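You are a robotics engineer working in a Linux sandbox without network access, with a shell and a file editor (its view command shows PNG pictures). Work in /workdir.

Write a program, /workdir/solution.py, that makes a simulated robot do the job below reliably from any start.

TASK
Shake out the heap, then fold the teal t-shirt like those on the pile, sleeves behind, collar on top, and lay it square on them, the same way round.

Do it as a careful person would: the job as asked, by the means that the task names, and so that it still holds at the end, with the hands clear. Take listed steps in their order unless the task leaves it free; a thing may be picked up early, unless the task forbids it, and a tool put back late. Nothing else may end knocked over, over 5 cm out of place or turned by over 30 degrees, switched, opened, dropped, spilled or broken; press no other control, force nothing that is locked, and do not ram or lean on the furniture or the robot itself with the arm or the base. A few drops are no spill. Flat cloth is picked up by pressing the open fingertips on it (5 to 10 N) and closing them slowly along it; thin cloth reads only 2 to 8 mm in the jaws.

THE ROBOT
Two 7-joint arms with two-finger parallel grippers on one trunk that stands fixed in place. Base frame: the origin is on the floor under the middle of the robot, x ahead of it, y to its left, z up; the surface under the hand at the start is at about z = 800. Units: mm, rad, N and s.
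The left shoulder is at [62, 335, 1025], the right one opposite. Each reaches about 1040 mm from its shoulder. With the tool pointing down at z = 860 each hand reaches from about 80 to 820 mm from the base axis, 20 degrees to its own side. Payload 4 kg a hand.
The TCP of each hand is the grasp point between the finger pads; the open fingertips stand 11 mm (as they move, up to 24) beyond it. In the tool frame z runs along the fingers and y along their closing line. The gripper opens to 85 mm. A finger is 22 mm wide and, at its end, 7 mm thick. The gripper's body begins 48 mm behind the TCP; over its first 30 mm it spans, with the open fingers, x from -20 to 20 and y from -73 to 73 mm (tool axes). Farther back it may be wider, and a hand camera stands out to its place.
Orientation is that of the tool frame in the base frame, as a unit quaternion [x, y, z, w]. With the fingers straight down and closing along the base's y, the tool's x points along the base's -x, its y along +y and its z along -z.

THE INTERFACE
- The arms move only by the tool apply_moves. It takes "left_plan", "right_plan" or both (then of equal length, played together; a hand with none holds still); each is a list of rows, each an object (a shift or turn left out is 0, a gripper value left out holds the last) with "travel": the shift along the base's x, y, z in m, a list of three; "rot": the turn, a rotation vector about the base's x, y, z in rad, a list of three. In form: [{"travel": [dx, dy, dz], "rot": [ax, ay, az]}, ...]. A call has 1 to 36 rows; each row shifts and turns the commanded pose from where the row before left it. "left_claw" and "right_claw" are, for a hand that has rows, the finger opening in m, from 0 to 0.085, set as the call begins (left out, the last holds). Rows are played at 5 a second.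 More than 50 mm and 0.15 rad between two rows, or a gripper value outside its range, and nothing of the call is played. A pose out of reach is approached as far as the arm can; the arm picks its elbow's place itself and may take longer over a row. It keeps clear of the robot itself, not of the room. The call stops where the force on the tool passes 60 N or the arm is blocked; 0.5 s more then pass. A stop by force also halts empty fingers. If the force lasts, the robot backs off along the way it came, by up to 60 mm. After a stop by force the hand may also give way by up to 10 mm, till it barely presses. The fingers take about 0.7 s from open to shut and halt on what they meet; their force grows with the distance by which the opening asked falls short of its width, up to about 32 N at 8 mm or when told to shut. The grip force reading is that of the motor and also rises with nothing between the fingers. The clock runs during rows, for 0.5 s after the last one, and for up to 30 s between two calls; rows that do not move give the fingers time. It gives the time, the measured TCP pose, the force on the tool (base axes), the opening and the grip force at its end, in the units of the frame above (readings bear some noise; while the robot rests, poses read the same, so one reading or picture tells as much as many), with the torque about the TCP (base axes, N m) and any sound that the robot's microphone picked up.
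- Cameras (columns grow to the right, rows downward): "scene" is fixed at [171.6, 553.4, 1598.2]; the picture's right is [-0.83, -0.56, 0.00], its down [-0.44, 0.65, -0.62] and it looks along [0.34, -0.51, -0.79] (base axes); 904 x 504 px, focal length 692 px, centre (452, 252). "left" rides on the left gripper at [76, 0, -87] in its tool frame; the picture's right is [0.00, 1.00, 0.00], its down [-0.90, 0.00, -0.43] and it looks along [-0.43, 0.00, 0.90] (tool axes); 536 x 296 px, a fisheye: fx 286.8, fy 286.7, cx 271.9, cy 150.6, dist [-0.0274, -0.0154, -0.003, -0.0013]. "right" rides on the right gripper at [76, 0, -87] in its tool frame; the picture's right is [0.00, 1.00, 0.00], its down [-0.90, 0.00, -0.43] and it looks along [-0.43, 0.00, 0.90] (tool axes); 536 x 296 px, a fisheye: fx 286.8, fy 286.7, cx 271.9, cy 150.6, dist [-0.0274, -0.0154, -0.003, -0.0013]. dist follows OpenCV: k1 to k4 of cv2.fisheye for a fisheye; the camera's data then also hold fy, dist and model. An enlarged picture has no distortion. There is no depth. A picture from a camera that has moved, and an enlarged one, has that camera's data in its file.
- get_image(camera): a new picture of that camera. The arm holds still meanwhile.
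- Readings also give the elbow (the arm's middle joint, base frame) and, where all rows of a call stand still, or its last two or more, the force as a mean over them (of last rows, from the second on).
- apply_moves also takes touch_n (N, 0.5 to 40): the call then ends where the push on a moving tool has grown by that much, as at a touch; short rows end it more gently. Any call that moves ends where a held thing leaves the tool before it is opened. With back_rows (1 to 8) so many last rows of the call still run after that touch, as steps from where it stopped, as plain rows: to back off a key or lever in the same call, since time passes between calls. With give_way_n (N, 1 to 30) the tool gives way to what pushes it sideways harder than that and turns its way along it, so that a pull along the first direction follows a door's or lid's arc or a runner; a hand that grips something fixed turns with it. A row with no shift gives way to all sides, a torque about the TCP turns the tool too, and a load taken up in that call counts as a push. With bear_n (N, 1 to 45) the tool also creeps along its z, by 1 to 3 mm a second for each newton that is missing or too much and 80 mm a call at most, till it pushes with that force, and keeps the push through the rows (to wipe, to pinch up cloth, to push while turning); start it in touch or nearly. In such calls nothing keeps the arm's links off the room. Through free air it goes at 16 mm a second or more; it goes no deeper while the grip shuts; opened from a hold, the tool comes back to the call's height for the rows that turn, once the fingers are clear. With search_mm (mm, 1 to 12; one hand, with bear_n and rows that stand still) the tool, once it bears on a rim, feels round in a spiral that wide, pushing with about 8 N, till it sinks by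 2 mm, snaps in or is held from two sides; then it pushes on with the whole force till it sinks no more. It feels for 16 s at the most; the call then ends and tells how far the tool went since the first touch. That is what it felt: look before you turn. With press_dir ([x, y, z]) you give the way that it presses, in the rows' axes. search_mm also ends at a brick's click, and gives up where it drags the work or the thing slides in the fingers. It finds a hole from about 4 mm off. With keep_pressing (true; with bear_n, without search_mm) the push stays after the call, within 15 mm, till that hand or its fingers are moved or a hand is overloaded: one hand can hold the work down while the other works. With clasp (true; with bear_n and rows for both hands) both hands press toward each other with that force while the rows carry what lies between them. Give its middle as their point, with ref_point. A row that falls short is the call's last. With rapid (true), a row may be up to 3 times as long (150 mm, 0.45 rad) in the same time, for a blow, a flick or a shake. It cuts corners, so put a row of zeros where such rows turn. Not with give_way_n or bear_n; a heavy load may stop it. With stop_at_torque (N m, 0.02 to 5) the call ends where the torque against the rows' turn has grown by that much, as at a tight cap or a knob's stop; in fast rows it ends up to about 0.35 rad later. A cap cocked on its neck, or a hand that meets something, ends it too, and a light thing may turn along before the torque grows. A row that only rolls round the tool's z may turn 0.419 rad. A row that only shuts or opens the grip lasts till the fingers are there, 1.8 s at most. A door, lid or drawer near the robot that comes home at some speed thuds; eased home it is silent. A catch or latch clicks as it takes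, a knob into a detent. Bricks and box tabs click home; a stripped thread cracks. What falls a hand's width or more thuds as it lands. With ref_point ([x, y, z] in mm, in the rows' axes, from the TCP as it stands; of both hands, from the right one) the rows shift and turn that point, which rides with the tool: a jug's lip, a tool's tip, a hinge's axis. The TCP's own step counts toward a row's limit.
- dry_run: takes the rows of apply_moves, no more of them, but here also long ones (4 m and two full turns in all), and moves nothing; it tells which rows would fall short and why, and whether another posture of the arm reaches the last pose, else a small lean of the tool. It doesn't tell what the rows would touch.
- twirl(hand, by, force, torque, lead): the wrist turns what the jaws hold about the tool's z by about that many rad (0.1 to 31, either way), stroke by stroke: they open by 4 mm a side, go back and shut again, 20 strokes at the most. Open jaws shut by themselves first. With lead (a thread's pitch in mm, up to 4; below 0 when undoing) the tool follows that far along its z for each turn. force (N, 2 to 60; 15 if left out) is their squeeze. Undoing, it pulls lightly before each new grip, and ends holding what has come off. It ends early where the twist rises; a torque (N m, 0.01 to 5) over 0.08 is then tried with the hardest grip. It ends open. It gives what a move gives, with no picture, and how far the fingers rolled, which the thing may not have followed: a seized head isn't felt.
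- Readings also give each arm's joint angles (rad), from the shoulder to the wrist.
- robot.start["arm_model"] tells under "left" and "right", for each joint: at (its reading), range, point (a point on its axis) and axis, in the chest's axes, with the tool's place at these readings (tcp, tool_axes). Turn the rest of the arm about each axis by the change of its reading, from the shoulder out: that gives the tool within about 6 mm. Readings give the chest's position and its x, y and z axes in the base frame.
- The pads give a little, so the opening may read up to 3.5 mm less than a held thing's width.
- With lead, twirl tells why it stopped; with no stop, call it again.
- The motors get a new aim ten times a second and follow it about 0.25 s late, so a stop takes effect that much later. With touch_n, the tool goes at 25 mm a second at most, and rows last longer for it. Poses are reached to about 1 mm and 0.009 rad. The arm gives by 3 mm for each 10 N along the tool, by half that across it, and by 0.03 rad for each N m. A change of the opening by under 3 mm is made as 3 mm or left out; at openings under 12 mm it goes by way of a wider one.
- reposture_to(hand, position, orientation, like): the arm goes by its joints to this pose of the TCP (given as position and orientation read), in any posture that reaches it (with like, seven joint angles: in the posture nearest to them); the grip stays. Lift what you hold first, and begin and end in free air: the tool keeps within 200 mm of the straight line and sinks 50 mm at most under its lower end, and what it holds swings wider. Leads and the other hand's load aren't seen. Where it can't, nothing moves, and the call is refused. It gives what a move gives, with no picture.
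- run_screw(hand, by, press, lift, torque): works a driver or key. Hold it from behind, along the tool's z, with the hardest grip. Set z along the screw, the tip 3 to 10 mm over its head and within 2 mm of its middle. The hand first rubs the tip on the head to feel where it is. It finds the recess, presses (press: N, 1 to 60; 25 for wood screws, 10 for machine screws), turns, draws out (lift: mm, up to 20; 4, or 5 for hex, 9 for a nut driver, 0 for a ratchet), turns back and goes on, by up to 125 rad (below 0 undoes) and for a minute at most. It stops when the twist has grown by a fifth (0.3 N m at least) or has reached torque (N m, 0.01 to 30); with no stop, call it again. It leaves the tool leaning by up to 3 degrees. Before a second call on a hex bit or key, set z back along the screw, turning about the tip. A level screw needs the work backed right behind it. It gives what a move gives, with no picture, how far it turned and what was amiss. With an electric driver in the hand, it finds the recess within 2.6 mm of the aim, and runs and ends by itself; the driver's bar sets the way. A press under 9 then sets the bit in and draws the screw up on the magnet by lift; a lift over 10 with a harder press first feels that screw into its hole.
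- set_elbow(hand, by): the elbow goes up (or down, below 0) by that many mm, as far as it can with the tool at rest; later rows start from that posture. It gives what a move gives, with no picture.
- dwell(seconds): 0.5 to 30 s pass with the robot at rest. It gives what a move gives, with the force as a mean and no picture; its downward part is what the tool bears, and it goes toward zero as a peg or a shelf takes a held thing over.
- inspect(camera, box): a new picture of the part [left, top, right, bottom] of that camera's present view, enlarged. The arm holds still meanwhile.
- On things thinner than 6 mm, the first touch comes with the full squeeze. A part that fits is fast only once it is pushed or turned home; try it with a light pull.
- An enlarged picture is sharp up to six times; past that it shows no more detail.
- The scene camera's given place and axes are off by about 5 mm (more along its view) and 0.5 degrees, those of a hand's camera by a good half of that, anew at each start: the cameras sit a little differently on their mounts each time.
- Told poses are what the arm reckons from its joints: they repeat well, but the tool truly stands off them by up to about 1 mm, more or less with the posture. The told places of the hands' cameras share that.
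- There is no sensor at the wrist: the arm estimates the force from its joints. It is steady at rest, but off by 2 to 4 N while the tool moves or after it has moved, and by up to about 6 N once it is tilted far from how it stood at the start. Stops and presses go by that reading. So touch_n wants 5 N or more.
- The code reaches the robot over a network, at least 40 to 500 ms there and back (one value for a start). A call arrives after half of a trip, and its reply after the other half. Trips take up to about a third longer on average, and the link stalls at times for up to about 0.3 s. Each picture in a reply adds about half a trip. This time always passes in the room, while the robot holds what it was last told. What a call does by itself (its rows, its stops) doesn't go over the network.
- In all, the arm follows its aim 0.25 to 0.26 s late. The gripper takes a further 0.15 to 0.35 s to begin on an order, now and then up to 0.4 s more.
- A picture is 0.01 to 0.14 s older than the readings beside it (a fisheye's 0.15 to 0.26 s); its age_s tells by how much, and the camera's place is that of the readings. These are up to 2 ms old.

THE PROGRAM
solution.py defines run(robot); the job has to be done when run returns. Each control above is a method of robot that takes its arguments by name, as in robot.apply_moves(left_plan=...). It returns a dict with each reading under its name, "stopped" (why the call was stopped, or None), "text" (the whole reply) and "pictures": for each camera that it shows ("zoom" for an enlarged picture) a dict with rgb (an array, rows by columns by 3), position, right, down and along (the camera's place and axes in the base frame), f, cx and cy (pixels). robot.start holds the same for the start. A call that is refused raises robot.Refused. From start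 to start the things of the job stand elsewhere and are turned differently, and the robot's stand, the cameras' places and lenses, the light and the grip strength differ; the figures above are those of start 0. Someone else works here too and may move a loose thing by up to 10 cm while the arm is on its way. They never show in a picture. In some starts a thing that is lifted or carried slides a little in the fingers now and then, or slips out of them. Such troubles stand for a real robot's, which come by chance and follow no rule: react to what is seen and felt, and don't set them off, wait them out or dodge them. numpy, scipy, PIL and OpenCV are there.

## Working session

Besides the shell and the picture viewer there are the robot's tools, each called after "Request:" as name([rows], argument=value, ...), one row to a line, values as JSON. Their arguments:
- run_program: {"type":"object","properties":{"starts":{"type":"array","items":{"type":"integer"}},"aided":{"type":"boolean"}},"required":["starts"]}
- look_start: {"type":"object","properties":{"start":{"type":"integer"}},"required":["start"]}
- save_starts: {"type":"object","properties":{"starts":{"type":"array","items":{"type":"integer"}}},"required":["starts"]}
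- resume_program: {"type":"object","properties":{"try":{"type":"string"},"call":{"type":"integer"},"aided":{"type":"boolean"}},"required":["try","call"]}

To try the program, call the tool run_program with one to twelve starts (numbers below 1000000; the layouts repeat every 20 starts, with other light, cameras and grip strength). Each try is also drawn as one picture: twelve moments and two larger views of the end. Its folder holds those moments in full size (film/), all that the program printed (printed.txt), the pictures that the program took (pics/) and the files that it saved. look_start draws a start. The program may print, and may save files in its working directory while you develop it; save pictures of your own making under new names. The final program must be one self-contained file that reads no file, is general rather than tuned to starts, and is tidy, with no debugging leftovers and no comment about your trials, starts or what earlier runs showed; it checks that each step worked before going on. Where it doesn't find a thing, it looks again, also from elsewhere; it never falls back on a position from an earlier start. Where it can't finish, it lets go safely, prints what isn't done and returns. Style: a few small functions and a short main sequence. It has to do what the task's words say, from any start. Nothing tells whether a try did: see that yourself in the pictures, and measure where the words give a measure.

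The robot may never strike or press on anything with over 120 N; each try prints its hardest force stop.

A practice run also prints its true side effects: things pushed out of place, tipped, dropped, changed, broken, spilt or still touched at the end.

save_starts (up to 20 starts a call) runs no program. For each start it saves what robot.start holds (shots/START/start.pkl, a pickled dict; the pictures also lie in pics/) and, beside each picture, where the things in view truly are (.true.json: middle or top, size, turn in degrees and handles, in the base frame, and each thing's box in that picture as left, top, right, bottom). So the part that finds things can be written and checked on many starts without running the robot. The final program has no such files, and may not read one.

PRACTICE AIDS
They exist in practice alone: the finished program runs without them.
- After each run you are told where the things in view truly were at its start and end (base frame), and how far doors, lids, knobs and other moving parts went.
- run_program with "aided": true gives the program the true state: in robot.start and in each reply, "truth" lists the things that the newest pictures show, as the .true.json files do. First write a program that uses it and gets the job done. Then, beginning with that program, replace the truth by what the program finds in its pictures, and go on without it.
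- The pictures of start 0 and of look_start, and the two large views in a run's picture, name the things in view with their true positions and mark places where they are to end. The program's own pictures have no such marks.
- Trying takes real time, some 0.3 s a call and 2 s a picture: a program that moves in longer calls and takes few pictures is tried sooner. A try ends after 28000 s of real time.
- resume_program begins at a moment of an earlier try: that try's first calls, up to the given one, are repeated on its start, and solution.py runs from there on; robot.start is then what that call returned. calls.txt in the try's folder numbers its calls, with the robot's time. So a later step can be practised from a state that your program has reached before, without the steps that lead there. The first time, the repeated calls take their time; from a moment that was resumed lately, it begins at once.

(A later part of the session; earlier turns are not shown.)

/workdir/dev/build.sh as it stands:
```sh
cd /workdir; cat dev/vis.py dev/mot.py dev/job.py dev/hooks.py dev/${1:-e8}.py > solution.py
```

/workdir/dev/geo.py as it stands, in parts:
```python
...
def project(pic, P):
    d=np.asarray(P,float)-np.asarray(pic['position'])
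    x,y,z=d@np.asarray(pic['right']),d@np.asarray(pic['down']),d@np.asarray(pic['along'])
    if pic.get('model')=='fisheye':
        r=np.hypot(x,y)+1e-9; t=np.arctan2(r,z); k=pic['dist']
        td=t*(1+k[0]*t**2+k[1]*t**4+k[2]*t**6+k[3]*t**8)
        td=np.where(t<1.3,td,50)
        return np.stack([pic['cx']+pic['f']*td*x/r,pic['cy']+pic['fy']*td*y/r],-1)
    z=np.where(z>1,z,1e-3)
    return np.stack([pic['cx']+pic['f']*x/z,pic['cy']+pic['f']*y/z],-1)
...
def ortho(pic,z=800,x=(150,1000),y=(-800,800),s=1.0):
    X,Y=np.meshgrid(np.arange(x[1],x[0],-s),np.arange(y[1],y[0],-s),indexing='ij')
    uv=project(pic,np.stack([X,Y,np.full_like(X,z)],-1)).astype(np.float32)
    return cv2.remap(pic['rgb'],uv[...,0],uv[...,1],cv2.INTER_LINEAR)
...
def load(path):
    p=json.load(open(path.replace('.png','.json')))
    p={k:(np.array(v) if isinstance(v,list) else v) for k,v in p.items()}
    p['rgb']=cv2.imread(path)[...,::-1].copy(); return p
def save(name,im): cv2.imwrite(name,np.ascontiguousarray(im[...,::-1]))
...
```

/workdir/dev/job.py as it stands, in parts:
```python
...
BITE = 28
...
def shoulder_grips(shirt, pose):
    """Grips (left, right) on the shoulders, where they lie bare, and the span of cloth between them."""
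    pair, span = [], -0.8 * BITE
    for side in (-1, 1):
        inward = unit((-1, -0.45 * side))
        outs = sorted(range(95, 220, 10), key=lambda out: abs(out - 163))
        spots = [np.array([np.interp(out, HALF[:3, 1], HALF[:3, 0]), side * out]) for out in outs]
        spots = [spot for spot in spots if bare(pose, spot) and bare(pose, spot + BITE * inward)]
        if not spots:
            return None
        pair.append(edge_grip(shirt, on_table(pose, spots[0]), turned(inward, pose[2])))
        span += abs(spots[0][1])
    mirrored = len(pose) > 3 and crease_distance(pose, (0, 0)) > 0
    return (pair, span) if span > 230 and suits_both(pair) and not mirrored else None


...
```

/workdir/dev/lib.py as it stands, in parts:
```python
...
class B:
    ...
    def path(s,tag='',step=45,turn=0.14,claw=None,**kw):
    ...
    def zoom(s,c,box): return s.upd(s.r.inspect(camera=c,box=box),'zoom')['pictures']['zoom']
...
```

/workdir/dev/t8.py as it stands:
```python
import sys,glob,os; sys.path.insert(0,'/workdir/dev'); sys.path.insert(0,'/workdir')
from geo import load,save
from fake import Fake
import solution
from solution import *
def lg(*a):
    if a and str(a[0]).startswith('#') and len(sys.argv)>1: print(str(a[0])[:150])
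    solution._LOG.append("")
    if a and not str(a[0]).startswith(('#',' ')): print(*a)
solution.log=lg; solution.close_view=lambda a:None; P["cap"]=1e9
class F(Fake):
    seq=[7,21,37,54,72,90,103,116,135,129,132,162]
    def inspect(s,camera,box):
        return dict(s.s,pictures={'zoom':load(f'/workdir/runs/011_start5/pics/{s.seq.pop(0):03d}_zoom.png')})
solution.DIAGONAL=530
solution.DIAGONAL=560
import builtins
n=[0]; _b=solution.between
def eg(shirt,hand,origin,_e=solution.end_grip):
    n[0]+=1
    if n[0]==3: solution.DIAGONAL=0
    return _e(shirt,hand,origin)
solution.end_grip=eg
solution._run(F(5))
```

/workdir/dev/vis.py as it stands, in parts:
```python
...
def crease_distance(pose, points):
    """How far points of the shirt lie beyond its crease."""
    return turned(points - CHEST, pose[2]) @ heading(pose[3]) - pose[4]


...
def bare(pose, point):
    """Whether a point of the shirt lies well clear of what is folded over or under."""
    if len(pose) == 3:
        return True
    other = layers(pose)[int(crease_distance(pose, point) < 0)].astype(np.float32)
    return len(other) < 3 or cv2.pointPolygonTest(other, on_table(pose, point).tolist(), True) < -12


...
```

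View /workdir/pics/v.png

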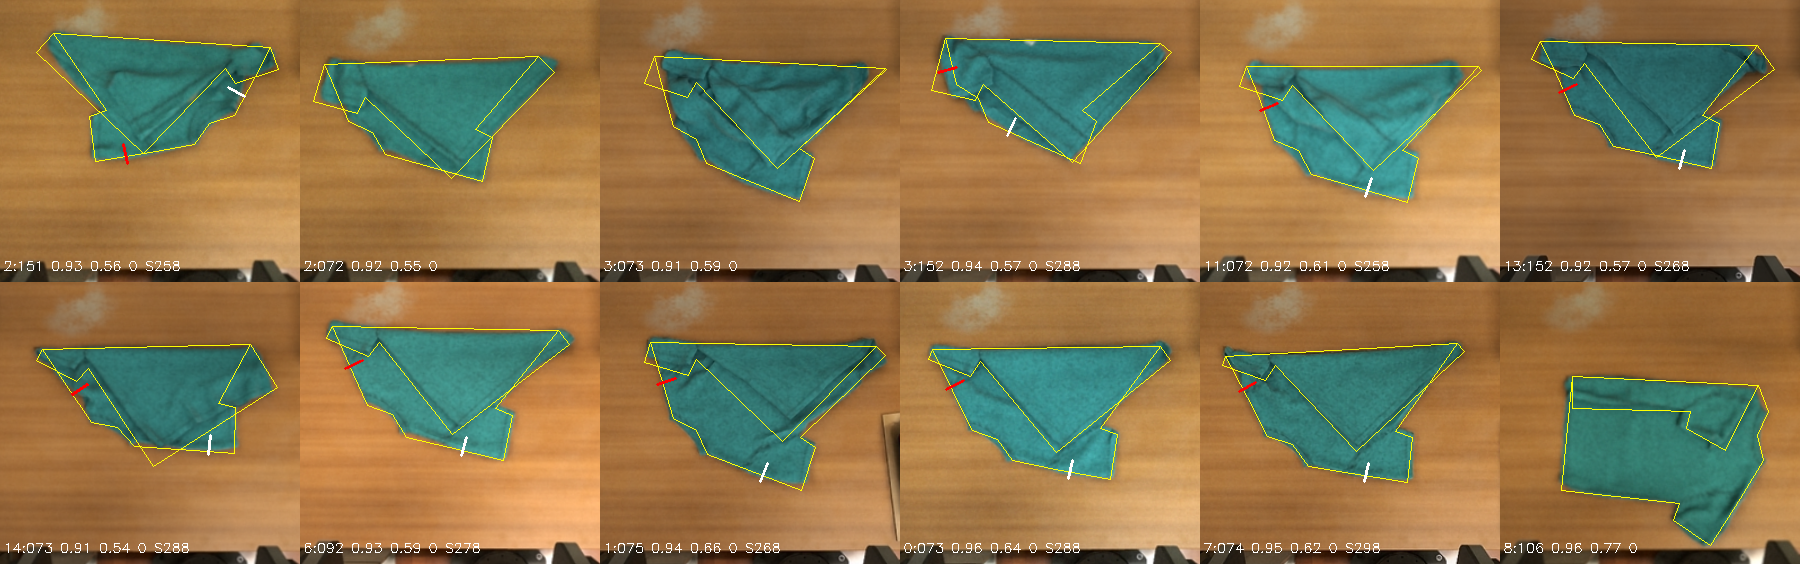

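```bash
cd /workdir; python3 - <<'EOF'
s=open('/workdir/dev/job.py').read()
s=s.replace('''        spots = [spot for spot in spots if bare(pose, spot) and bare(pose, spot + BITE * inward)]
''','''        spots = [spot for spot in spots if bare(pose, spot) and bare(pose, spot + BITE * inward)
                 and (len(pose) == 3 or crease_distance(pose, spot) < 0)]
''').replace('''    mirrored = len(pose) > 3 and crease_distance(pose, (0, 0)) > 0
''','').replace(" and not mirrored else"," else")
open('/workdir/dev/job.py','w').write(s)
EOF
sh dev/build.sh; python3 dev/t5.py 011 3:152 11:135 11:151 0:073; python3 dev/t8.py | tail -3
```

```text
LIFTED 2.5 2.5
CHECK [[4.0, 12.0], [-1.0, 7.0]] [230. 209.] 0.867 224.0 [7. 7.]
The teal shirt lies folded on the pile.
```

Request:
run_program(starts=[9,10,12,15,16,17,18,19,2,3,11,13], aided=true)

```text
start 9: the program ran to its end; ended at 484 s after 201 calls; force stops 0; side effects: sample tee is still touched; picture: runs/012_start9/film.png
truly, at the start (base frame, mm): teal t-shirt middle [490.0, 159.0, 832.0], its own corners (two of the hem, then the upper outer ends) [[411.0, 155.0, 801.0], [483.0, 163.0, 801.0], [539.0, 61.0, 801.0], [435.0, 236.0, 801.0]], the middle of its top edge [574.0, 137.0, 805.0], 21% lying open; folded red t-shirt middle [475.0, -166.0, 837.0], turned -86.0 degrees; folded blue t-shirt middle [479.0, -169.0, 816.0], turned -88.0 degrees; shirt board middle [475.0, -169.0, 803.0], turned -87.0 degrees
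truly, at the end (base frame, mm): teal t-shirt middle [488.0, 363.0, 1178.0], its own corners (two of the hem, then the upper outer ends) [[531.0, 312.0, 983.0], [531.0, 349.0, 984.0], [482.0, 367.0, 1179.0], [552.0, 330.0, 1184.0]], the middle of its top edge [467.0, 355.0, 1392.0], 11% lying open; book middle [780.0, 344.0, 1543.0], turned -90.0 degrees; book middle [780.0, 300.0, 1543.0], turned -90.0 degrees; book middle [780.0, 388.0, 1543.0], turned -90.0 degrees; book middle [780.0, 256.0, 1543.0], turned -90.0 degrees; book middle [780.0, 432.0, 1543.0], turned -90.0 degrees; book middle [780.0, 476.0, 1543.0], turned -90.0 degrees; book middle [780.0, 520.0, 1543.0], turned -90.0 degrees
Trouble: the left hand holds no cloth.
Trouble: the shirt does not lie flat.

start 10: the program ran to its end; ended at 481 s after 211 calls; force stops 0; side effects: sample tee is still touched; picture: runs/012_start10/film.png
truly, at the start (base frame, mm): teal t-shirt middle [490.0, 159.0, 832.0], its own corners (two of the hem, then the upper outer ends) [[411.0, 155.0, 801.0], [483.0, 163.0, 801.0], [539.0, 61.0, 801.0], [435.0, 236.0, 801.0]], the middle of its top edge [574.0, 137.0, 805.0], 21% lying open; folded red t-shirt middle [450.0, -262.0, 837.0], turned -88.0 degrees; folded blue t-shirt middle [454.0, -265.0, 816.0], turned -89.0 degrees; shirt board middle [450.0, -264.0, 803.0], turned -88.0 degrees
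truly, at the end (base frame, mm): teal t-shirt middle [423.0, 221.0, 1199.0], its own corners (two of the hem, then the upper outer ends) [[428.0, 475.0, 1302.0], [449.0, 262.0, 1095.0], [446.0, -17.0, 1311.0], [386.0, 328.0, 999.0]], the middle of its top edge [397.0, 86.0, 1107.0], 23% lying open
Trouble: the shirt does not lie smooth on the pile.

start 12: the program ran to its end; ended at 481 s after 236 calls; force stops 0; side effects: sample tee is still touched; picture: runs/012_start12/film.png
truly, at the start (base frame, mm): teal t-shirt middle [490.0, 159.0, 832.0], its own corners (two of the hem, then the upper outer ends) [[411.0, 155.0, 801.0], [483.0, 163.0, 801.0], [539.0, 61.0, 801.0], [435.0, 236.0, 801.0]], the middle of its top edge [574.0, 137.0, 805.0], 21% lying open; folded red t-shirt middle [449.0, -212.0, 837.0], turned -88.0 degrees; folded blue t-shirt middle [453.0, -216.0, 816.0], turned -89.0 degrees; shirt board middle [450.0, -215.0, 803.0], turned -89.0 degrees
truly, at the end (base frame, mm): teal t-shirt middle [425.0, -217.0, 863.0], its own corners (two of the hem, then the upper outer ends) [[509.0, -160.0, 878.0], [494.0, -291.0, 882.0], [428.0, -242.0, 864.0], [447.0, -231.0, 852.0]], the middle of its top edge [470.0, -235.0, 875.0], 26% lying open; folded red t-shirt middle [449.0, -212.0, 837.0], turned -88.0 degrees; folded blue t-shirt middle [453.0, -216.0, 816.0], turned -89.0 degrees; shirt board middle [450.0, -215.0, 803.0], turned -89.0 degrees; filing crate middle [767.0, -330.0, 860.0], turned -90.0 degrees; duster middle [438.0, -631.0, 803.0], its own corners [[273.0, -461.0, 801.0], [270.0, -785.0, 802.0], [593.0, -793.0, 804.0], [595.0, -470.0, 803.0]], 100% lying open
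Trouble: the shirt does not lie flat.

start 15: the program ran to its end; ended at 480 s after 195 calls; force stops 0; side effects: sample tee is still touched; picture: runs/012_start15/film.png
truly, at the start (base frame, mm): teal t-shirt middle [490.0, 159.0, 832.0], its own corners (two of the hem, then the upper outer ends) [[411.0, 155.0, 801.0], [483.0, 163.0, 801.0], [539.0, 61.0, 801.0], [435.0, 236.0, 801.0]], the middle of its top edge [574.0, 137.0, 805.0], 21% lying open; folded red t-shirt middle [462.0, -246.0, 837.0], turned -81.0 degrees; folded blue t-shirt middle [466.0, -244.0, 816.0], turned -83.0 degrees; shirt board middle [463.0, -248.0, 803.0], turned -82.0 degrees
truly, at the end (base frame, mm): teal t-shirt middle [516.0, 149.0, 811.0], its own corners (two of the hem, then the upper outer ends) [[440.0, 101.0, 818.0], [557.0, 102.0, 831.0], [542.0, 107.0, 808.0], [510.0, 103.0, 826.0]], the middle of its top edge [523.0, 26.0, 802.0], 31% lying open; folded red t-shirt middle [462.0, -246.0, 837.0], turned -81.0 degrees; shirt board middle [463.0, -248.0, 803.0], turned -82.0 degrees; folded blue t-shirt middle [466.0, -244.0, 816.0], turned -83.0 degrees
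Trouble: the shirt does not lie flat.

start 16: the program ran to its end; ended at 484 s after 237 calls; force stops 0; side effects: sample tee is still touched; picture: runs/012_start16/film.png
truly, at the start (base frame, mm): teal t-shirt middle [484.0, 141.0, 832.0], its own corners (two of the hem, then the upper outer ends) [[563.0, 145.0, 801.0], [491.0, 137.0, 801.0], [435.0, 239.0, 801.0], [539.0, 64.0, 801.0]], the middle of its top edge [400.0, 163.0, 805.0], 20% lying open; folded red t-shirt middle [459.0, -310.0, 837.0], turned -80.0 degrees; folded blue t-shirt middle [463.0, -308.0, 816.0], turned -81.0 degrees; shirt board middle [459.0, -312.0, 803.0], turned -80.0 degrees
truly, at the end (base frame, mm): teal t-shirt middle [493.0, 369.0, 1163.0], its own corners (two of the hem, then the upper outer ends) [[540.0, 406.0, 924.0], [452.0, 404.0, 1014.0], [407.0, 337.0, 1309.0], [521.0, 413.0, 1035.0]], the middle of its top edge [535.0, 392.0, 1298.0], 10% lying open; book middle [780.0, 344.0, 1543.0], turned -90.0 degrees; book middle [780.0, 300.0, 1543.0], turned -90.0 degrees; book middle [780.0, 388.0, 1543.0], turned -90.0 degrees; book middle [780.0, 256.0, 1543.0], turned -90.0 degrees; book middle [780.0, 432.0, 1543.0], turned -90.0 degrees; book middle [780.0, 476.0, 1543.0], turned -90.0 degrees; book middle [780.0, 520.0, 1543.0], turned -90.0 degrees
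Trouble: the shirt is not square on the pile.
Trouble: stopped in row 9 (right hand): the held thing left the tool; the commanded pose is now the measured one.

start 17: the program ran to its end; ended at 481 s after 242 calls; force stops 0; side effects: sample tee is still touched; picture: runs/012_start17/film.png
truly, at the start (base frame, mm): teal t-shirt middle [484.0, 141.0, 832.0], its own corners (two of the hem, then the upper outer ends) [[563.0, 145.0, 801.0], [491.0, 137.0, 801.0], [435.0, 239.0, 801.0], [539.0, 64.0, 801.0]], the middle of its top edge [400.0, 163.0, 805.0], 20% lying open; folded red t-shirt middle [460.0, -321.0, 837.0], turned -90.0 degrees
truly, at the end (base frame, mm): teal t-shirt middle [473.0, 164.0, 818.0], its own corners (two of the hem, then the upper outer ends) [[469.0, 105.0, 802.0], [483.0, -80.0, 873.0], [434.0, 174.0, 801.0], [549.0, 375.0, 807.0]], the middle of its top edge [449.0, 239.0, 805.0], 48% lying open; folded red t-shirt middle [460.0, -321.0, 837.0], turned -90.0 degrees; folded blue t-shirt middle [462.0, -326.0, 816.0], turned -91.0 degrees; shirt board middle [460.0, -324.0, 803.0], turned -91.0 degrees; filing crate middle [767.0, -330.0, 860.0], turned -90.0 degrees
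Trouble: the shirt is not square on the pile.

start 18: the program ran to its end; ended at 481 s after 235 calls; force stops 0; side effects: sample tee is still touched; picture: runs/012_start18/film.png
truly, at the start (base frame, mm): teal t-shirt middle [484.0, 141.0, 832.0], its own corners (two of the hem, then the upper outer ends) [[563.0, 146.0, 801.0], [491.0, 137.0, 801.0], [435.0, 239.0, 801.0], [539.0, 64.0, 801.0]], the middle of its top edge [400.0, 163.0, 805.0], 20% lying open; folded red t-shirt middle [450.0, -255.0, 837.0], turned -90.0 degrees; folded blue t-shirt middle [452.0, -260.0, 816.0], turned -92.0 degrees; shirt board middle [450.0, -257.0, 803.0], turned -91.0 degrees
truly, at the end (base frame, mm): teal t-shirt middle [463.0, 365.0, 815.0], its own corners (two of the hem, then the upper outer ends) [[460.0, 561.0, 801.0], [435.0, 323.0, 802.0], [446.0, 116.0, 807.0], [449.0, 566.0, 816.0]], the middle of its top edge [424.0, 314.0, 803.0], 33% lying open; folded red t-shirt middle [450.0, -254.0, 837.0], turned -90.0 degrees; shirt board middle [450.0, -257.0, 803.0], turned -91.0 degrees; folded blue t-shirt middle [452.0, -260.0, 816.0], turned -92.0 degrees
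Trouble: the shirt is not square on the pile.

start 19: the program ran to its end; ended at 480 s after 223 calls; force stops 0; side effects: none; picture: runs/012_start19/film.png
truly, at the start (base frame, mm): teal t-shirt middle [490.0, 159.0, 832.0], its own corners (two of the hem, then the upper outer ends) [[411.0, 155.0, 801.0], [483.0, 163.0, 801.0], [539.0, 61.0, 801.0], [435.0, 236.0, 801.0]], the middle of its top edge [574.0, 137.0, 805.0], 21% lying open; folded red t-shirt middle [443.0, -211.0, 837.0], turned -89.0 degrees; folded blue t-shirt middle [445.0, -215.0, 816.0], turned -90.0 degrees; shirt board middle [443.0, -213.0, 803.0], turned -90.0 degrees
truly, at the end (base frame, mm): teal t-shirt middle [533.0, 196.0, 804.0], its own corners (two of the hem, then the upper outer ends) [[698.0, 396.0, 803.0], [385.0, 414.0, 811.0], [298.0, 80.0, 804.0], [764.0, 102.0, 809.0]], the middle of its top edge [540.0, 9.0, 802.0], 92% lying open
Trouble: the right hand fell short.

start 2: the program ran to its end; ended at 484 s after 200 calls; force stops 0; side effects: sample tee is still touched; picture: runs/012_start2/film.png
truly, at the start (base frame, mm): teal t-shirt middle [490.0, 159.0, 832.0], its own corners (two of the hem, then the upper outer ends) [[411.0, 155.0, 801.0], [483.0, 163.0, 801.0], [539.0, 61.0, 801.0], [435.0, 236.0, 801.0]], the middle of its top edge [574.0, 137.0, 805.0], 21% lying open; folded red t-shirt middle [468.0, -242.0, 837.0], turned -93.0 degrees; folded blue t-shirt middle [469.0, -249.0, 816.0], turned -94.0 degrees; shirt board middle [468.0, -245.0, 803.0], turned -94.0 degrees
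truly, at the end (base frame, mm): teal t-shirt middle [443.0, 240.0, 1146.0], its own corners (two of the hem, then the upper outer ends) [[476.0, 122.0, 917.0], [455.0, 410.0, 940.0], [387.0, 413.0, 1265.0], [406.0, 28.0, 1222.0]], the middle of its top edge [401.0, 225.0, 1261.0], 18% lying open; book middle [780.0, 388.0, 1543.0], turned -90.0 degrees; book middle [780.0, 344.0, 1543.0], turned -90.0 degrees; book middle [780.0, 432.0, 1543.0], turned -90.0 degrees; book middle [780.0, 124.0, 1543.0], turned -90.0 degrees; book middle [780.0, 300.0, 1543.0], turned -90.0 degrees; book middle [780.0, 476.0, 1543.0], turned -90.0 degrees; book middle [780.0, 168.0, 1543.0], turned -90.0 degrees; book middle [780.0, 256.0, 1543.0], turned -90.0 degrees; book middle [780.0, 520.0, 1543.0], turned -90.0 degrees; book middle [780.0, 212.0, 1543.0], turned -90.0 degrees
Trouble: it found no way there; nothing moved.
Trouble: it found no way there; nothing moved.
Trouble: it found no way there; nothing moved.
Trouble: it found no way there; nothing moved.

start 3: the program ran to its end; ended at 481 s after 222 calls; force stops 0; side effects: sample tee is still touched; picture: runs/012_start3/film.png
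truly, at the start (base frame, mm): teal t-shirt middle [484.0, 141.0, 832.0], its own corners (two of the hem, then the upper outer ends) [[563.0, 145.0, 801.0], [491.0, 137.0, 801.0], [435.0, 239.0, 801.0], [539.0, 64.0, 801.0]], the middle of its top edge [400.0, 163.0, 805.0], 20% lying open; folded red t-shirt middle [458.0, -216.0, 837.0], turned -93.0 degrees; folded blue t-shirt middle [459.0, -223.0, 816.0], turned -94.0 degrees; shirt board middle [458.0, -218.0, 803.0], turned -93.0 degrees
truly, at the end (base frame, mm): teal t-shirt middle [489.0, 348.0, 818.0], its own corners (two of the hem, then the upper outer ends) [[397.0, 183.0, 802.0], [612.0, 125.0, 810.0], [470.0, 365.0, 801.0], [468.0, 463.0, 801.0]], the middle of its top edge [487.0, 530.0, 827.0], 44% lying open
Trouble: the shirt does not lie flat.
Trouble: the shirt does not lie flat.

start 11: the program ran to its end; ended at 481 s after 240 calls; force stops 0; side effects: sample tee is still touched; picture: runs/012_start11/film.png
truly, at the start (base frame, mm): teal t-shirt middle [484.0, 141.0, 832.0], its own corners (two of the hem, then the upper outer ends) [[563.0, 146.0, 801.0], [491.0, 137.0, 801.0], [435.0, 239.0, 801.0], [539.0, 64.0, 801.0]], the middle of its top edge [400.0, 163.0, 805.0], 20% lying open; folded red t-shirt middle [455.0, -318.0, 837.0], turned -81.0 degrees; folded blue t-shirt middle [459.0, -316.0, 816.0], turned -82.0 degrees; shirt board middle [456.0, -320.0, 803.0], turned -82.0 degrees
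truly, at the end (base frame, mm): teal t-shirt middle [459.0, -2.0, 820.0], its own corners (two of the hem, then the upper outer ends) [[534.0, 44.0, 819.0], [528.0, 80.0, 818.0], [501.0, -10.0, 818.0], [450.0, -33.0, 828.0]], the middle of its top edge [502.0, -124.0, 813.0], 32% lying open; folded red t-shirt middle [455.0, -318.0, 837.0], turned -81.0 degrees; folded blue t-shirt middle [459.0, -316.0, 816.0], turned -82.0 degrees; shirt board middle [456.0, -320.0, 803.0], turned -82.0 degrees; filing crate middle [767.0, -330.0, 860.0], turned -90.0 degrees
Trouble: the shirt does not lie flat.
Trouble: the shirt is not square on the pile.

start 13: the program ran to its end; ended at 481 s after 234 calls; force stops 0; side effects: sample tee is still touched; picture: runs/012_start13/film.png
truly, at the start (base frame, mm): teal t-shirt middle [484.0, 141.0, 832.0], its own corners (two of the hem, then the upper outer ends) [[563.0, 145.0, 801.0], [491.0, 137.0, 801.0], [435.0, 239.0, 801.0], [539.0, 64.0, 801.0]], the middle of its top edge [400.0, 163.0, 805.0], 20% lying open; folded red t-shirt middle [481.0, -282.0, 837.0], turned -90.0 degrees; folded blue t-shirt middle [483.0, -287.0, 816.0], turned -91.0 degrees; shirt board middle [481.0, -285.0, 803.0], turned -90.0 degrees
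truly, at the end (base frame, mm): teal t-shirt middle [478.0, 279.0, 815.0], its own corners (two of the hem, then the upper outer ends) [[471.0, 538.0, 874.0], [478.0, 411.0, 801.0], [612.0, 81.0, 806.0], [407.0, 275.0, 801.0]], the middle of its top edge [428.0, 146.0, 801.0], 48% lying open; folded red t-shirt middle [481.0, -282.0, 837.0], turned -90.0 degrees; shirt board middle [481.0, -285.0, 803.0], turned -90.0 degrees; folded blue t-shirt middle [483.0, -287.0, 816.0], turned -91.0 degrees
Trouble: the shirt is not square on the pile.
```

```bash
cd /workdir; for k in 9 10 12 15 16 17 18 19 2 3 11 13; do echo "== $k: $(grep -v '^#\|^      q\|TRUTH\|^  \|^Trace\|^Runtime\|^$' runs/012_start$k/log.txt | awk '/^SPAN/{printf "sp%s/%s ",$2,$3;next} /^STRETCHED/{printf "st%s ",$2;next} /^CREASED/{printf "[c%s] ",$2;next} /^FIT/{printf "[f%s %s] ",$4,substr($3,1,1);next} /^OP/{printf "%s(%s %s) ",$2,$3,$4;next} /^FOLD|^HEM/{next} {printf "\n     %s ",$0}' | cut -c1-330)"; done
```

```text
== 9: 
     0 {'cap': 480, 'scoop': 56, 'wipe': 30} shake_out(right 8.8) 
     TROUBLE 64 the left hand holds no cloth shake_out(right 4.8) sp367/2.8 sp400/2.8 sp350/2.8 sp417/2.4 sp415/2.8 sp425/2.8 st485 [f0.559 T] [c0.896] 
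     TROUBLE 307 the shirt does not lie flat shake_out(left 2.4) sp356/3.6 sp401/3.6 sp400/3.2 sp420/2.4 sp431/2.8 
== 10: 
     1 {'cap': 480, 'scoop': 62, 'wipe': 30} shake_out(right 10.4) sp212/3.6 sp411/3.6 sp450/2.9 sp447/3.6 sp454/3.1 sp458/2.9 st474 [f0.622 F] [c0.95] spread(288 3.1) [f0.957 F] 
     FIRST 0.955 [533.  93. 266. 354.  95.] 
     STRIP [519.  87. 264.] [439. 189.] 0.93 
     BUNDLE [519. 101. 267.] [223. 193.] 0.895 
     PILE [[446.5, -262.2], 2.4, [225.6, 189.3], [437.3, -261.5], 837.7] 
     PICK 62 4.7 7.5 
     LIFTED 3.9 6.8 
     CHECK [[-18.0, 7.0], [13.0, 5.0]] [221. 201.] 0.856 1316.0 [-28.   1.] 
     TROUBLE 396 the shirt does not lie smooth on the pile shake_out(right 3.6) sp320/2.3 sp478/2.9 st502 
== 12: 
     2 {'cap': 480, 'scoop': 56, 'wipe': 45} shake_out(right 8.3) sp247/2.3 sp407/2.1 sp447/3.9 sp438/2.1 sp423/3.6 sp435/2.3 st504 [f0.464 F] [c0.777] 
     TROUBLE 199 the shirt does not lie flat shake_out(left 3.6) sp351/2.9 sp424/2.3 sp454/2.9 sp475/2.3 st514 [f0.625 F] [c0.963] spread(278 2.3) [f0.954 F] 
     FIRST 0.96 [526.  97. 263. 353.  86.] 
     STRIP [495. 103. 261.] [437. 198.] 0.912 
     BUNDLE [494. 107. 265.] [222. 200.] 0.89 
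     PILE [[444.8, -214.0], 0.6, [225.5, 188.7], [434.2, -214.2], 842.0] 
     PICK 56 7.5 6.0 
     LIFTED 6.8 5.2 
== 15: 
     3 {'cap': 480, 'scoop': 62, 'wipe': 45} shake_out(right 8.5) sp245/3.6 sp407/2.9 sp422/3.2 sp404/3.2 sp430/3.2 sp431/2.9 st505 [f0.519 F] [c0.881] 
     TROUBLE 234 the shirt does not lie flat shake_out(right 5.9) sp265/3.2 sp450/2.9 sp474/2.3 st514 [f0.617 F] [c0.957] spread(288 2.3) [f0.944 F] 
     FIRST 0.949 [524.  97. 263. 357.  89.] 
     STRIP [503. 107. 265.] [433. 207.] 0.898 
== 16: 
     4 {'cap': 480, 'scoop': 56, 'wipe': 30} shake_out(right 3.2) sp218/2.7 sp457/2.4 sp470/2.7 sp479/2.7 st502 [f0.631 F] [c0.956] spread(288 2.7) [f0.943 F] 
     FIRST 0.953 [535.  90. 265. 358.  96.] 
     STRIP [526.  90. 265.] [428. 199.] 0.851 
     BUNDLE [526.  97. 266.] [232. 191.] 0.853 
     PILE [[457.2, -312.0], 11.3, [227.8, 187.8], [446.8, -313.2], 847.2] 
     PICK 56 2.7 4.4 
     LIFTED 2.7 4.1 
     CHECK [[-20.0, 26.0], [8.0, 17.0]] [215. 231.] 0.759 176.0 [-14. -21.] 
     TROUBLE 301 the shirt is not square on the pile shake_out(right 7.1) sp292/2.7 sp447/2.7 sp454/2.0 sp465/1.5 
     TROUBLE 429 stopped in row 9 (right hand): the held thing left the tool; the commanded pose is now the measured one shake_out(left 7.1) sp224/2.7 
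== 17: 
     5 {'cap': 480, 'scoop': 62, 'wipe': 30} shake_out(right 4.0) sp193/7.7 sp319/4.5 sp379/3.5 sp430/2.4 sp463/2.9 sp472/2.4 st514 [f0.716 T] [c0.939] spread(308 2.9) [f0.95 T] hem([[693.0, 404.0],) st307 [f0.94 F] spread(308 3.2) [f0.95 F] 
     FIRST 0.97 [541.  83. 268. 357.  96.] 
     STRIP [538.  80. 269.] [434. 188.] 0.931 
     BUNDLE [535.  93. 269.] [230. 189.] 0.93 
     PILE [[455.0, -318.5], 0.0, [224.0, 187.0], [446.3, -318.2], 839.4] 
     PICK 62 6.1 6.4 
     LIFTED 5.1 6.1 
     CHECK [[-37.0, 9.0], [53.0, 26.0]] [240. 222.] 0.814 2440.0 False 
     TROUBLE 401 the shirt is not square on the pile shake_out(right 4.8) sp315/3.2 sp457/3.2 
== 18: 
     6 {'cap': 480, 'scoop': 56, 'wipe': 45} shake_out(right 3.6) sp204/2.9 sp456/2.0 sp438/3.2 sp421/3.2 sp443/3.2 sp440/2.9 st503 [f0.735 F] [c0.95] spread(308 2.3) [f0.947 F] 
     FIRST 0.96 [539.  90. 265. 357.  93.] 
     STRIP [518.  94. 264.] [434. 198.] 0.883 
     BUNDLE [514. 109. 263.] [226. 190.] 0.9 
     PILE [[450.0, -257.0], 0.0, [226.0, 188.0], [440.5, -255.8], 835.6] 
     PICK 56 26.5 7.6 
     LIFTED 5.6 6.8 
     CHECK [[-17.0, 9.0], [31.0, 19.0]] [240. 216.] 0.739 2604.0 False 
     TROUBLE 354 the shirt is not square on the pile shake_out(right 6.5) sp323/3.2 sp435/3.2 sp436/4.9 sp427/3.6 
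== 19: 
     7 {'cap': 480, 'scoop': 62, 'wipe': 45} shake_out(right 8.0) sp249/2.0 sp446/2.4 sp458/3.6 sp456/2.4 sp466/2.8 st496 [f0.681 T] [c0.946] spread(308 2.4) [f0.905 T] hem([[712.0, 389.0],) 
     TROUBLE 223 the right hand fell short shake_out(right 3.6) sp236/3.6 sp438/2.8 sp372/2.4 sp417/2.8 sp419/2.8 sp425/2.8 st458 [f0.657 F] [c0.938] hem([[467.0, 418.0],) st305 [f0.91 T] spread(308 2.8) [f0.97 T] hem([[681.0, 394.0],) 
== 2: 
     8 {'cap': 480, 'scoop': 56, 'wipe': 30} shake_out(right 4.1) sp232/2.4 sp446/2.4 sp474/2.7 st514 [f0.723 T] [c0.947] spread(308 3.1) [f0.945 T] hem([[667.0, 415.0],) st288 [f0.894 F] spread(308 3.1) [f0.933 F] spread(308 3.1) [f0.924 F] spread(308 3.1) 
     REFUSED reposture_to it found no way there; nothing moved 
     TROUBLE 320 it found no way there; nothing moved 
     REFUSED reposture_to it found no way there; nothing moved 
     TROUBLE 325 it found no way there; nothing moved 
     REFUSED reposture_to it found no way there; nothing moved 
     TROUBLE 329 it found no way there; nothing moved 
     REFUSED reposture_to it found no way there; nothing moved 
     TROUBLE 334 it found no way there; nothing moved shake_out(right 4.4) sp282/3.1 sp472/2.4 sp484/3.1 st505 [f0.627 F] [c0.961] spread(298 2.4) 
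== 3: 
     9 {'cap': 480, 'scoop': 62, 'wipe': 30} shake_out(right 4.0) sp226/2.4 sp455/2.8 sp429/3.2 sp421/2.0 sp427/2.8 sp427/4.0 st484 [f0.542 F] [c0.913] 
     TROUBLE 209 the shirt does not lie flat shake_out(right 4.4) sp231/2.4 sp456/4.0 sp442/2.8 sp395/3.2 sp413/2.4 sp440/3.6 st482 [f0.555 F] [c0.895] 
     TROUBLE 420 the shirt does not lie flat shake_out(right 3.6) sp286/2.4 
== 11: 
     10 {'cap': 480, 'scoop': 56, 'wipe': 45} shake_out(right 5.2) sp220/2.4 sp453/3.6 sp450/2.4 sp446/3.6 sp440/2.4 sp448/3.6 st510 [f0.523 F] [c0.842] 
     TROUBLE 200 the shirt does not lie flat shake_out(right 5.2) sp247/2.8 sp478/2.8 st501 [f0.609 F] [c0.955] spread(278 2.4) [f0.94 F] 
     FIRST 0.965 [529. 104. 264. 353.  86.] 
     STRIP [508. 106. 262.] [435. 182.] 0.916 
     BUNDLE [509. 121. 263.] [227. 184.] 0.908 
     PILE [[450.3, -316.5], 9.6, [227.2, 187.9], [442.1, -316.9], 845.2] 
     PICK 56 6.0 7.6 
     LIFTED 4.8 7.1 
     CHECK [[-18.0, 22.0], [23.0, 12.0]] [232. 221.] 0.695 1068.0 False 
     TROUBLE 435 the shirt is not square on the pile shake_out(right 6.9) sp249/2.4 
== 13: 
     11 {'cap': 480, 'scoop': 62, 'wipe': 45} shake_out(right 4.4) sp228/2.3 sp457/2.9 sp463/2.3 sp467/2.9 sp467/2.3 st508 [f0.595 F] [c0.946] spread(258 3.1) [f0.884 F] spread(308 3.9) [f0.941 F] 
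     FIRST 0.951 [530.  87. 268. 357.  83.] 
     STRIP [508.  87. 267.] [433. 192.] 0.939 
     BUNDLE [507.  99. 269.] [234. 201.] 0.89 
     PILE [[472.2, -278.3], 0.6, [226.7, 189.1], [463.3, -277.5], 835.7] 
     PICK 62 7.5 8.3 
     LIFTED 7.3 8.1 
     CHECK [[-29.0, 12.0], [3.0, -0.0]] [202. 201.] 0.928 384.0 [-13.  11.] 
     TROUBLE 358 the shirt is not square on the pile shake_out(right 3.9) sp314/2.1 sp459/3.1 sp452/2.1 
```

```bash
cd /workdir; cat > dev/t6.py <<'EOF'
import sys,glob,os; sys.path.insert(0,'dev')
from geo import *
T=[]
for s in sys.argv[2].split(','):
    fs=sorted(glob.glob(f'runs/{sys.argv[1]}_start{s}/pics/*zoom.png'))
    for f in fs:
        p=load(f); c=p['position']
        if c[1]<-100 and p['f']>400:
            im=ortho(p,865,x=(c[0]-135,c[0]+185),y=(c[1]-150,c[1]+150),s=0.7).copy()
            cv2.putText(im,s+':'+os.path.basename(f)[:3],(5,20),0,0.7,(255,255,255),2); T.append(im[:450,:420])
while len(T)%4: T.append(T[0]*0)
save('pics/v.png',np.vstack([np.hstack(T[i:i+4]) for i in range(0,len(T),4)]))
EOF
python3 dev/t6.py 012 9,10,12,15,16,17,18,19,2,3,11,13
```

```text
(no output)
```

View /workdir/pics/v.png

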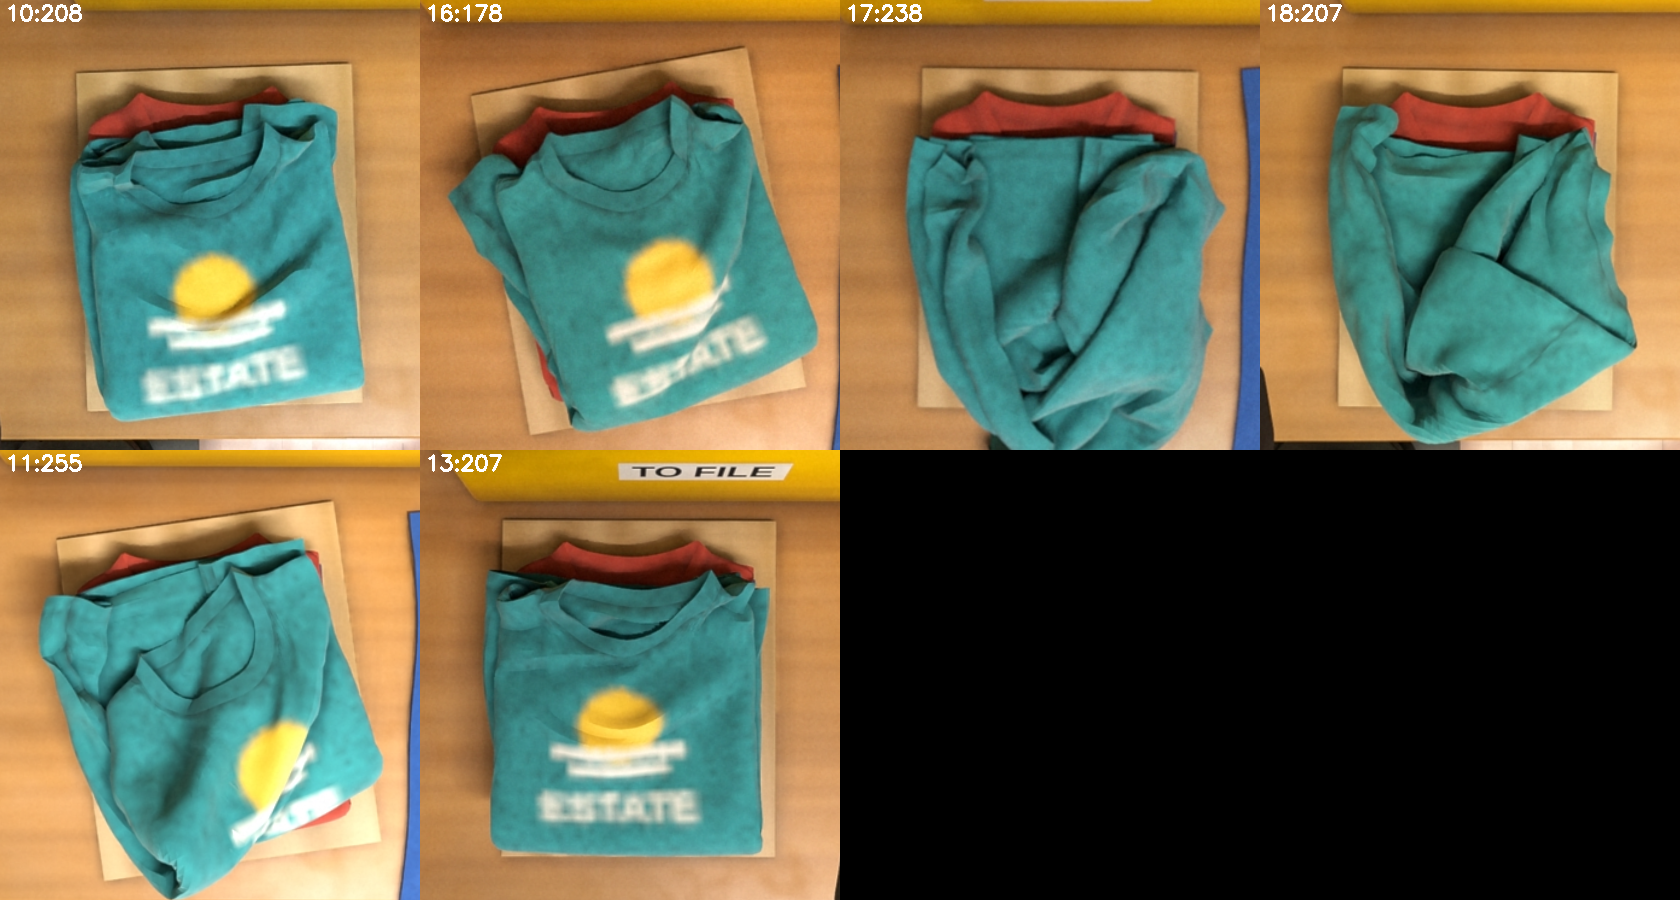

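```bash
cd /workdir; grep -n "^def " dev/sol007.py | tail -32; sed -n '/^def fold_hem/,/^def main/p' dev/sol007.py | head -120; cat dev/e4.py dev/e5.py dev/e6.py | cut -c1-220
```

```text
225:def tilts(hand, tips, most):
231:def carrying(hand, places):
241:def pinching(hand, grips, z, turn):
259:def raised(pose, by):
368:def get_ready(arms):
374:def look(arms):
379:def find_pile(arms):
394:def edge_grip(shirt, near, inward, bite, opening):
399:def end_grip(shirt, end):
404:def between(arms):
410:def carry_pair(arms, span, stations, step=BRISK):
420:def hang_and_drag(arms, hand):
431:def shake_out(arms, shirt):
458:def recognise(shirt):
469:def shoulder_grips(shirt, pose):
484:def spread(arms, shirt, pose):
500:def lay_flat(arms, shirt):
514:def fold_over(arms, direction, lengths, rise, height):
525:def side_edge(shirt, pose, side):
531:def fold_side(arms, shirt, pose, side, creases):
541:def end_grips(shirt, pose, end, bite, opening):
553:def fold_hem(arms, shirt, pose):
562:def lay_on_pile(arms, shirt, pose, pile, halved):
587:def put_down(arms):
596:def fold_and_stack(arms):
614:def main(arms):
626:def log(*a):
629:def debug_view(arms):
631:def close_view(arms):
634:def _logged(self, name, **args):
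654:def layout_of(robot):
659:def run(robot):
def fold_hem(arms, shirt, pose):
    targets = end_grips(shirt, pose, 1, P["bite"], P["op"])
    arms.pinch(dict(zip(HANDS, end_grips(shirt, pose, -1, P["bite"], P["op"]))), P["op"])
    up = heading(pose[2])
    lengths = {hand: (spot - arms.pose(hand)[:2]) @ up - P["short"] for hand, (spot, _) in zip(HANDS, targets)}
    log("HEM", lengths)
    fold_over(arms, up, lengths, 16, 0.65)


def lay_on_pile(arms, shirt, pose, pile, halved):
    centre, turn, top = pile
    bite, opening = (P["bite2"], P["op2"])
    arms.pinch(dict(zip(HANDS, end_grips(shirt, pose, 1, bite, opening)[::-1])), opening, turn=-90, above=15)
    (x, y, z), span, now = between(arms)
    at = lambda ahead, up: (*(centre + ahead * heading(turn)), top + up, turn)
    if halved:
        carry_pair(arms, span, [(x, y + 50, z + 100, now), (x - 20, y + 130, z + 210, now), (x - 40, y + 130, z + 320, now)])
        debug_view(arms)
        carry_pair(arms, span, [(440, 60, top + 290, turn), at(-105, 270)])
        debug_view(arms)
        carry_pair(arms, span, [at(-105, 205), at(-50, 170), at(30, 105), at(80, 50), at(100, 18)], SLOW)
    else:
        carry_pair(arms, span, [(x, y + 60, z + 130, now), (x - 20, y + 170, z + 300, now), (x - 50, y + 200, z + 460, now)])
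        debug_view(arms)
        carry_pair(arms, span, [(480, 60, top + 440, turn), at(60, 430)])
        arms.stay(HANDS, 3)
        debug_view(arms)
        carry_pair(arms, span, [at(60, 385), at(-115, 205)], SLOW)
        debug_view(arms)
        carry_pair(arms, span, [at(-50, 170), at(30, 105), at(80, 50), at(100, 18)], SLOW)
    debug_view(arms)
    arms.let_go(HANDS, opening)


def put_down(arms):
    """Empty the hands over the table, whatever has gone wrong."""
    high = [hand for hand in HANDS if arms.holds(hand) and (arms.pose(hand)[2] > TABLE + 40 or arms.pose(hand)[1] < -20)]
    arms.let_go([hand for hand in HANDS if hand not in high[-1:]])
    if high:
        hang_and_drag(arms, high[-1])
        arms.let_go(high[-1:])


def fold_and_stack(arms):
    shirt, pose = lay_flat(arms, look(arms))
    close_view(arms)
    fold_side(arms, shirt, pose, 1, (94, 94))
    shirt = look(arms); close_view(arms)
    log("EDGE", side_edge(shirt, pose, 1), side_edge(shirt, pose, -1))
    fold_side(arms, shirt, pose, -1, (94, 94))
    shirt = look(arms); close_view(arms)
    log("EDGE", side_edge(shirt, pose, 1), side_edge(shirt, pose, -1))
    if P["halved"]:
        fold_hem(arms, shirt, pose)
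        shirt = look(arms); close_view(arms)
    lay_on_pile(arms, shirt, pose, find_pile(arms), P["halved"])
    arms.reach(LOOKOUT, 85)
    arms.picture("right", (168, 20, 368, 220))
    debug_view(arms)


def main(arms):
def run(robot):
    k=layout_of(robot)
    P.update(hold=[130,165,200][k%3], diag=[1.0,0.0][(k//3)%2], **[dict(op=40,bite=28,bite2=32),dict(op=30,bite=20,bite2=24)][(k//6)%2])
    log(k,P)
    try: main(Arms(robot))
    except Exception: log(traceback.format_exc())

def synth(pose, polys=None, face_up=False):
    polys = polys if polys is not None else layers(np.array(pose, float))
    return Silhouette(paint(polys, GRID.shape[:2], GRID[0, 0], PX) > 0, face_up)
def air(arms, k):
    get_ready(arms)
    shirt = look(arms)
    if hasattr(arms.robot, "fake"): pass
    else:
        pose = pinching("left", {"left": (shirt.middle, np.array([0, 1]))}, TABLE + 30, 0)
        arms.reach({"left": raised(pose, 130)}, 70); arms.move({"left": [pose]}); arms.stay(["left"], 1, 0)
        arms.carry({"left": [(480, 200, 1250, 0), (450, 720, 1250, 0), (450, 720, 1000, 0)]}); arms.let_go(["left"], 80)
    Arms.holds = lambda self, hand: True
    look(arms)
    def step(name, f, *a):
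        try: f(arms, *a); look(arms); log("OK", name)
        except Trouble as why:
            log("TROUBLE", name, why); arms.let_go(HANDS); look(arms)
    flat = np.array([525, 95, 270.0])
    strip = lambda n: synth(None, [on_shirt(flat, [(0, 53), (-20, 94), (-n, 94), (-n, -94), (-20, -94), (0, -53)])])
    if k % 2 == 0:
        for p in ([520, 170, 225.0], [520, 290, 135.0]):
            for up in (False, True): step(f"spread {p} {up}", spread, synth(p, None, up), np.array(p))
        step("spread flat up", spread, synth(flat, None, True), flat)
        step("spread flat down", spread, synth(flat, None, False), flat)
    else:
        step("far", fold_side, synth(flat), flat, 1, (94, 94))
        step("near", fold_side, synth(flat), flat, -1, (94, 94))
        step("hem", fold_hem, strip(422), flat)
        pile = find_pile(arms)
        step("H", lay_on_pile, strip(220), flat, pile, True)
        step("S", lay_on_pile, strip(422), flat, pile, False)
        P["diag"] = 1.0
        step("hem diag", fold_hem, strip(422), flat)
        step("H diag", lay_on_pile, strip(220), flat, pile, True)
def run(robot):
    try: air(Arms(robot), layout_of(robot))
    except Exception: log(traceback.format_exc())

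def run(robot):
    k=ORDER.index(layout_of(robot))
    P.update(diag=[0.0,1.0][k%2], roll=[0,12][(k//2)%2], **[dict(bite2=34,op2=44,wipe=0),dict(bite2=44,op2=54,wipe=30),dict(bite2=34,op2=44,wipe=30)][k//4])
    log(k,P)
    try: main(Arms(robot))
    except Exception: log(traceback.format_exc())
ORDER=[1,0,2,3,4,5,11,6,13,7,8,14]
```

```bash
cd /workdir; for d in runs/004_start1 runs/006_start* runs/008_start1 runs/009_start3; do echo "== $d"; grep -n "^def " $d/solution.py | tail -14 | awk '{print $2}' | tr '\n' ' '; echo; done; sed -n '/^def pick_bundle/,/^def main/p;/^def stack/,/^def main/p' dev/job010.py | head -70
```

```text
== runs/004_start1
between(arms): sweep(start, shake_out(arms, on_shirt(pose, shoulder_grips(mask, spread(arms, fold_side(arms, lay_on_pile(arms, main(arms): log(*a): debug_view(arms): _logged(self, layout_of(robot): run(robot): 
== runs/006_start0
end_grips(shirt, fold_hem(arms, lay_on_pile(arms, put_down(arms): fold_and_stack(arms): main(arms): log(*a): debug_view(arms): close_view(arms): _logged(self, layout_of(robot): synth(pose, air(arms, run(robot): 
== runs/006_start1
end_grips(shirt, fold_hem(arms, lay_on_pile(arms, put_down(arms): fold_and_stack(arms): main(arms): log(*a): debug_view(arms): close_view(arms): _logged(self, layout_of(robot): synth(pose, air(arms, run(robot): 
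== runs/006_start11
end_grips(shirt, fold_hem(arms, lay_on_pile(arms, put_down(arms): fold_and_stack(arms): main(arms): log(*a): debug_view(arms): close_view(arms): _logged(self, layout_of(robot): synth(pose, air(arms, run(robot): 
== runs/008_start1
run(robot): 
== runs/009_start3
run(robot): 
```

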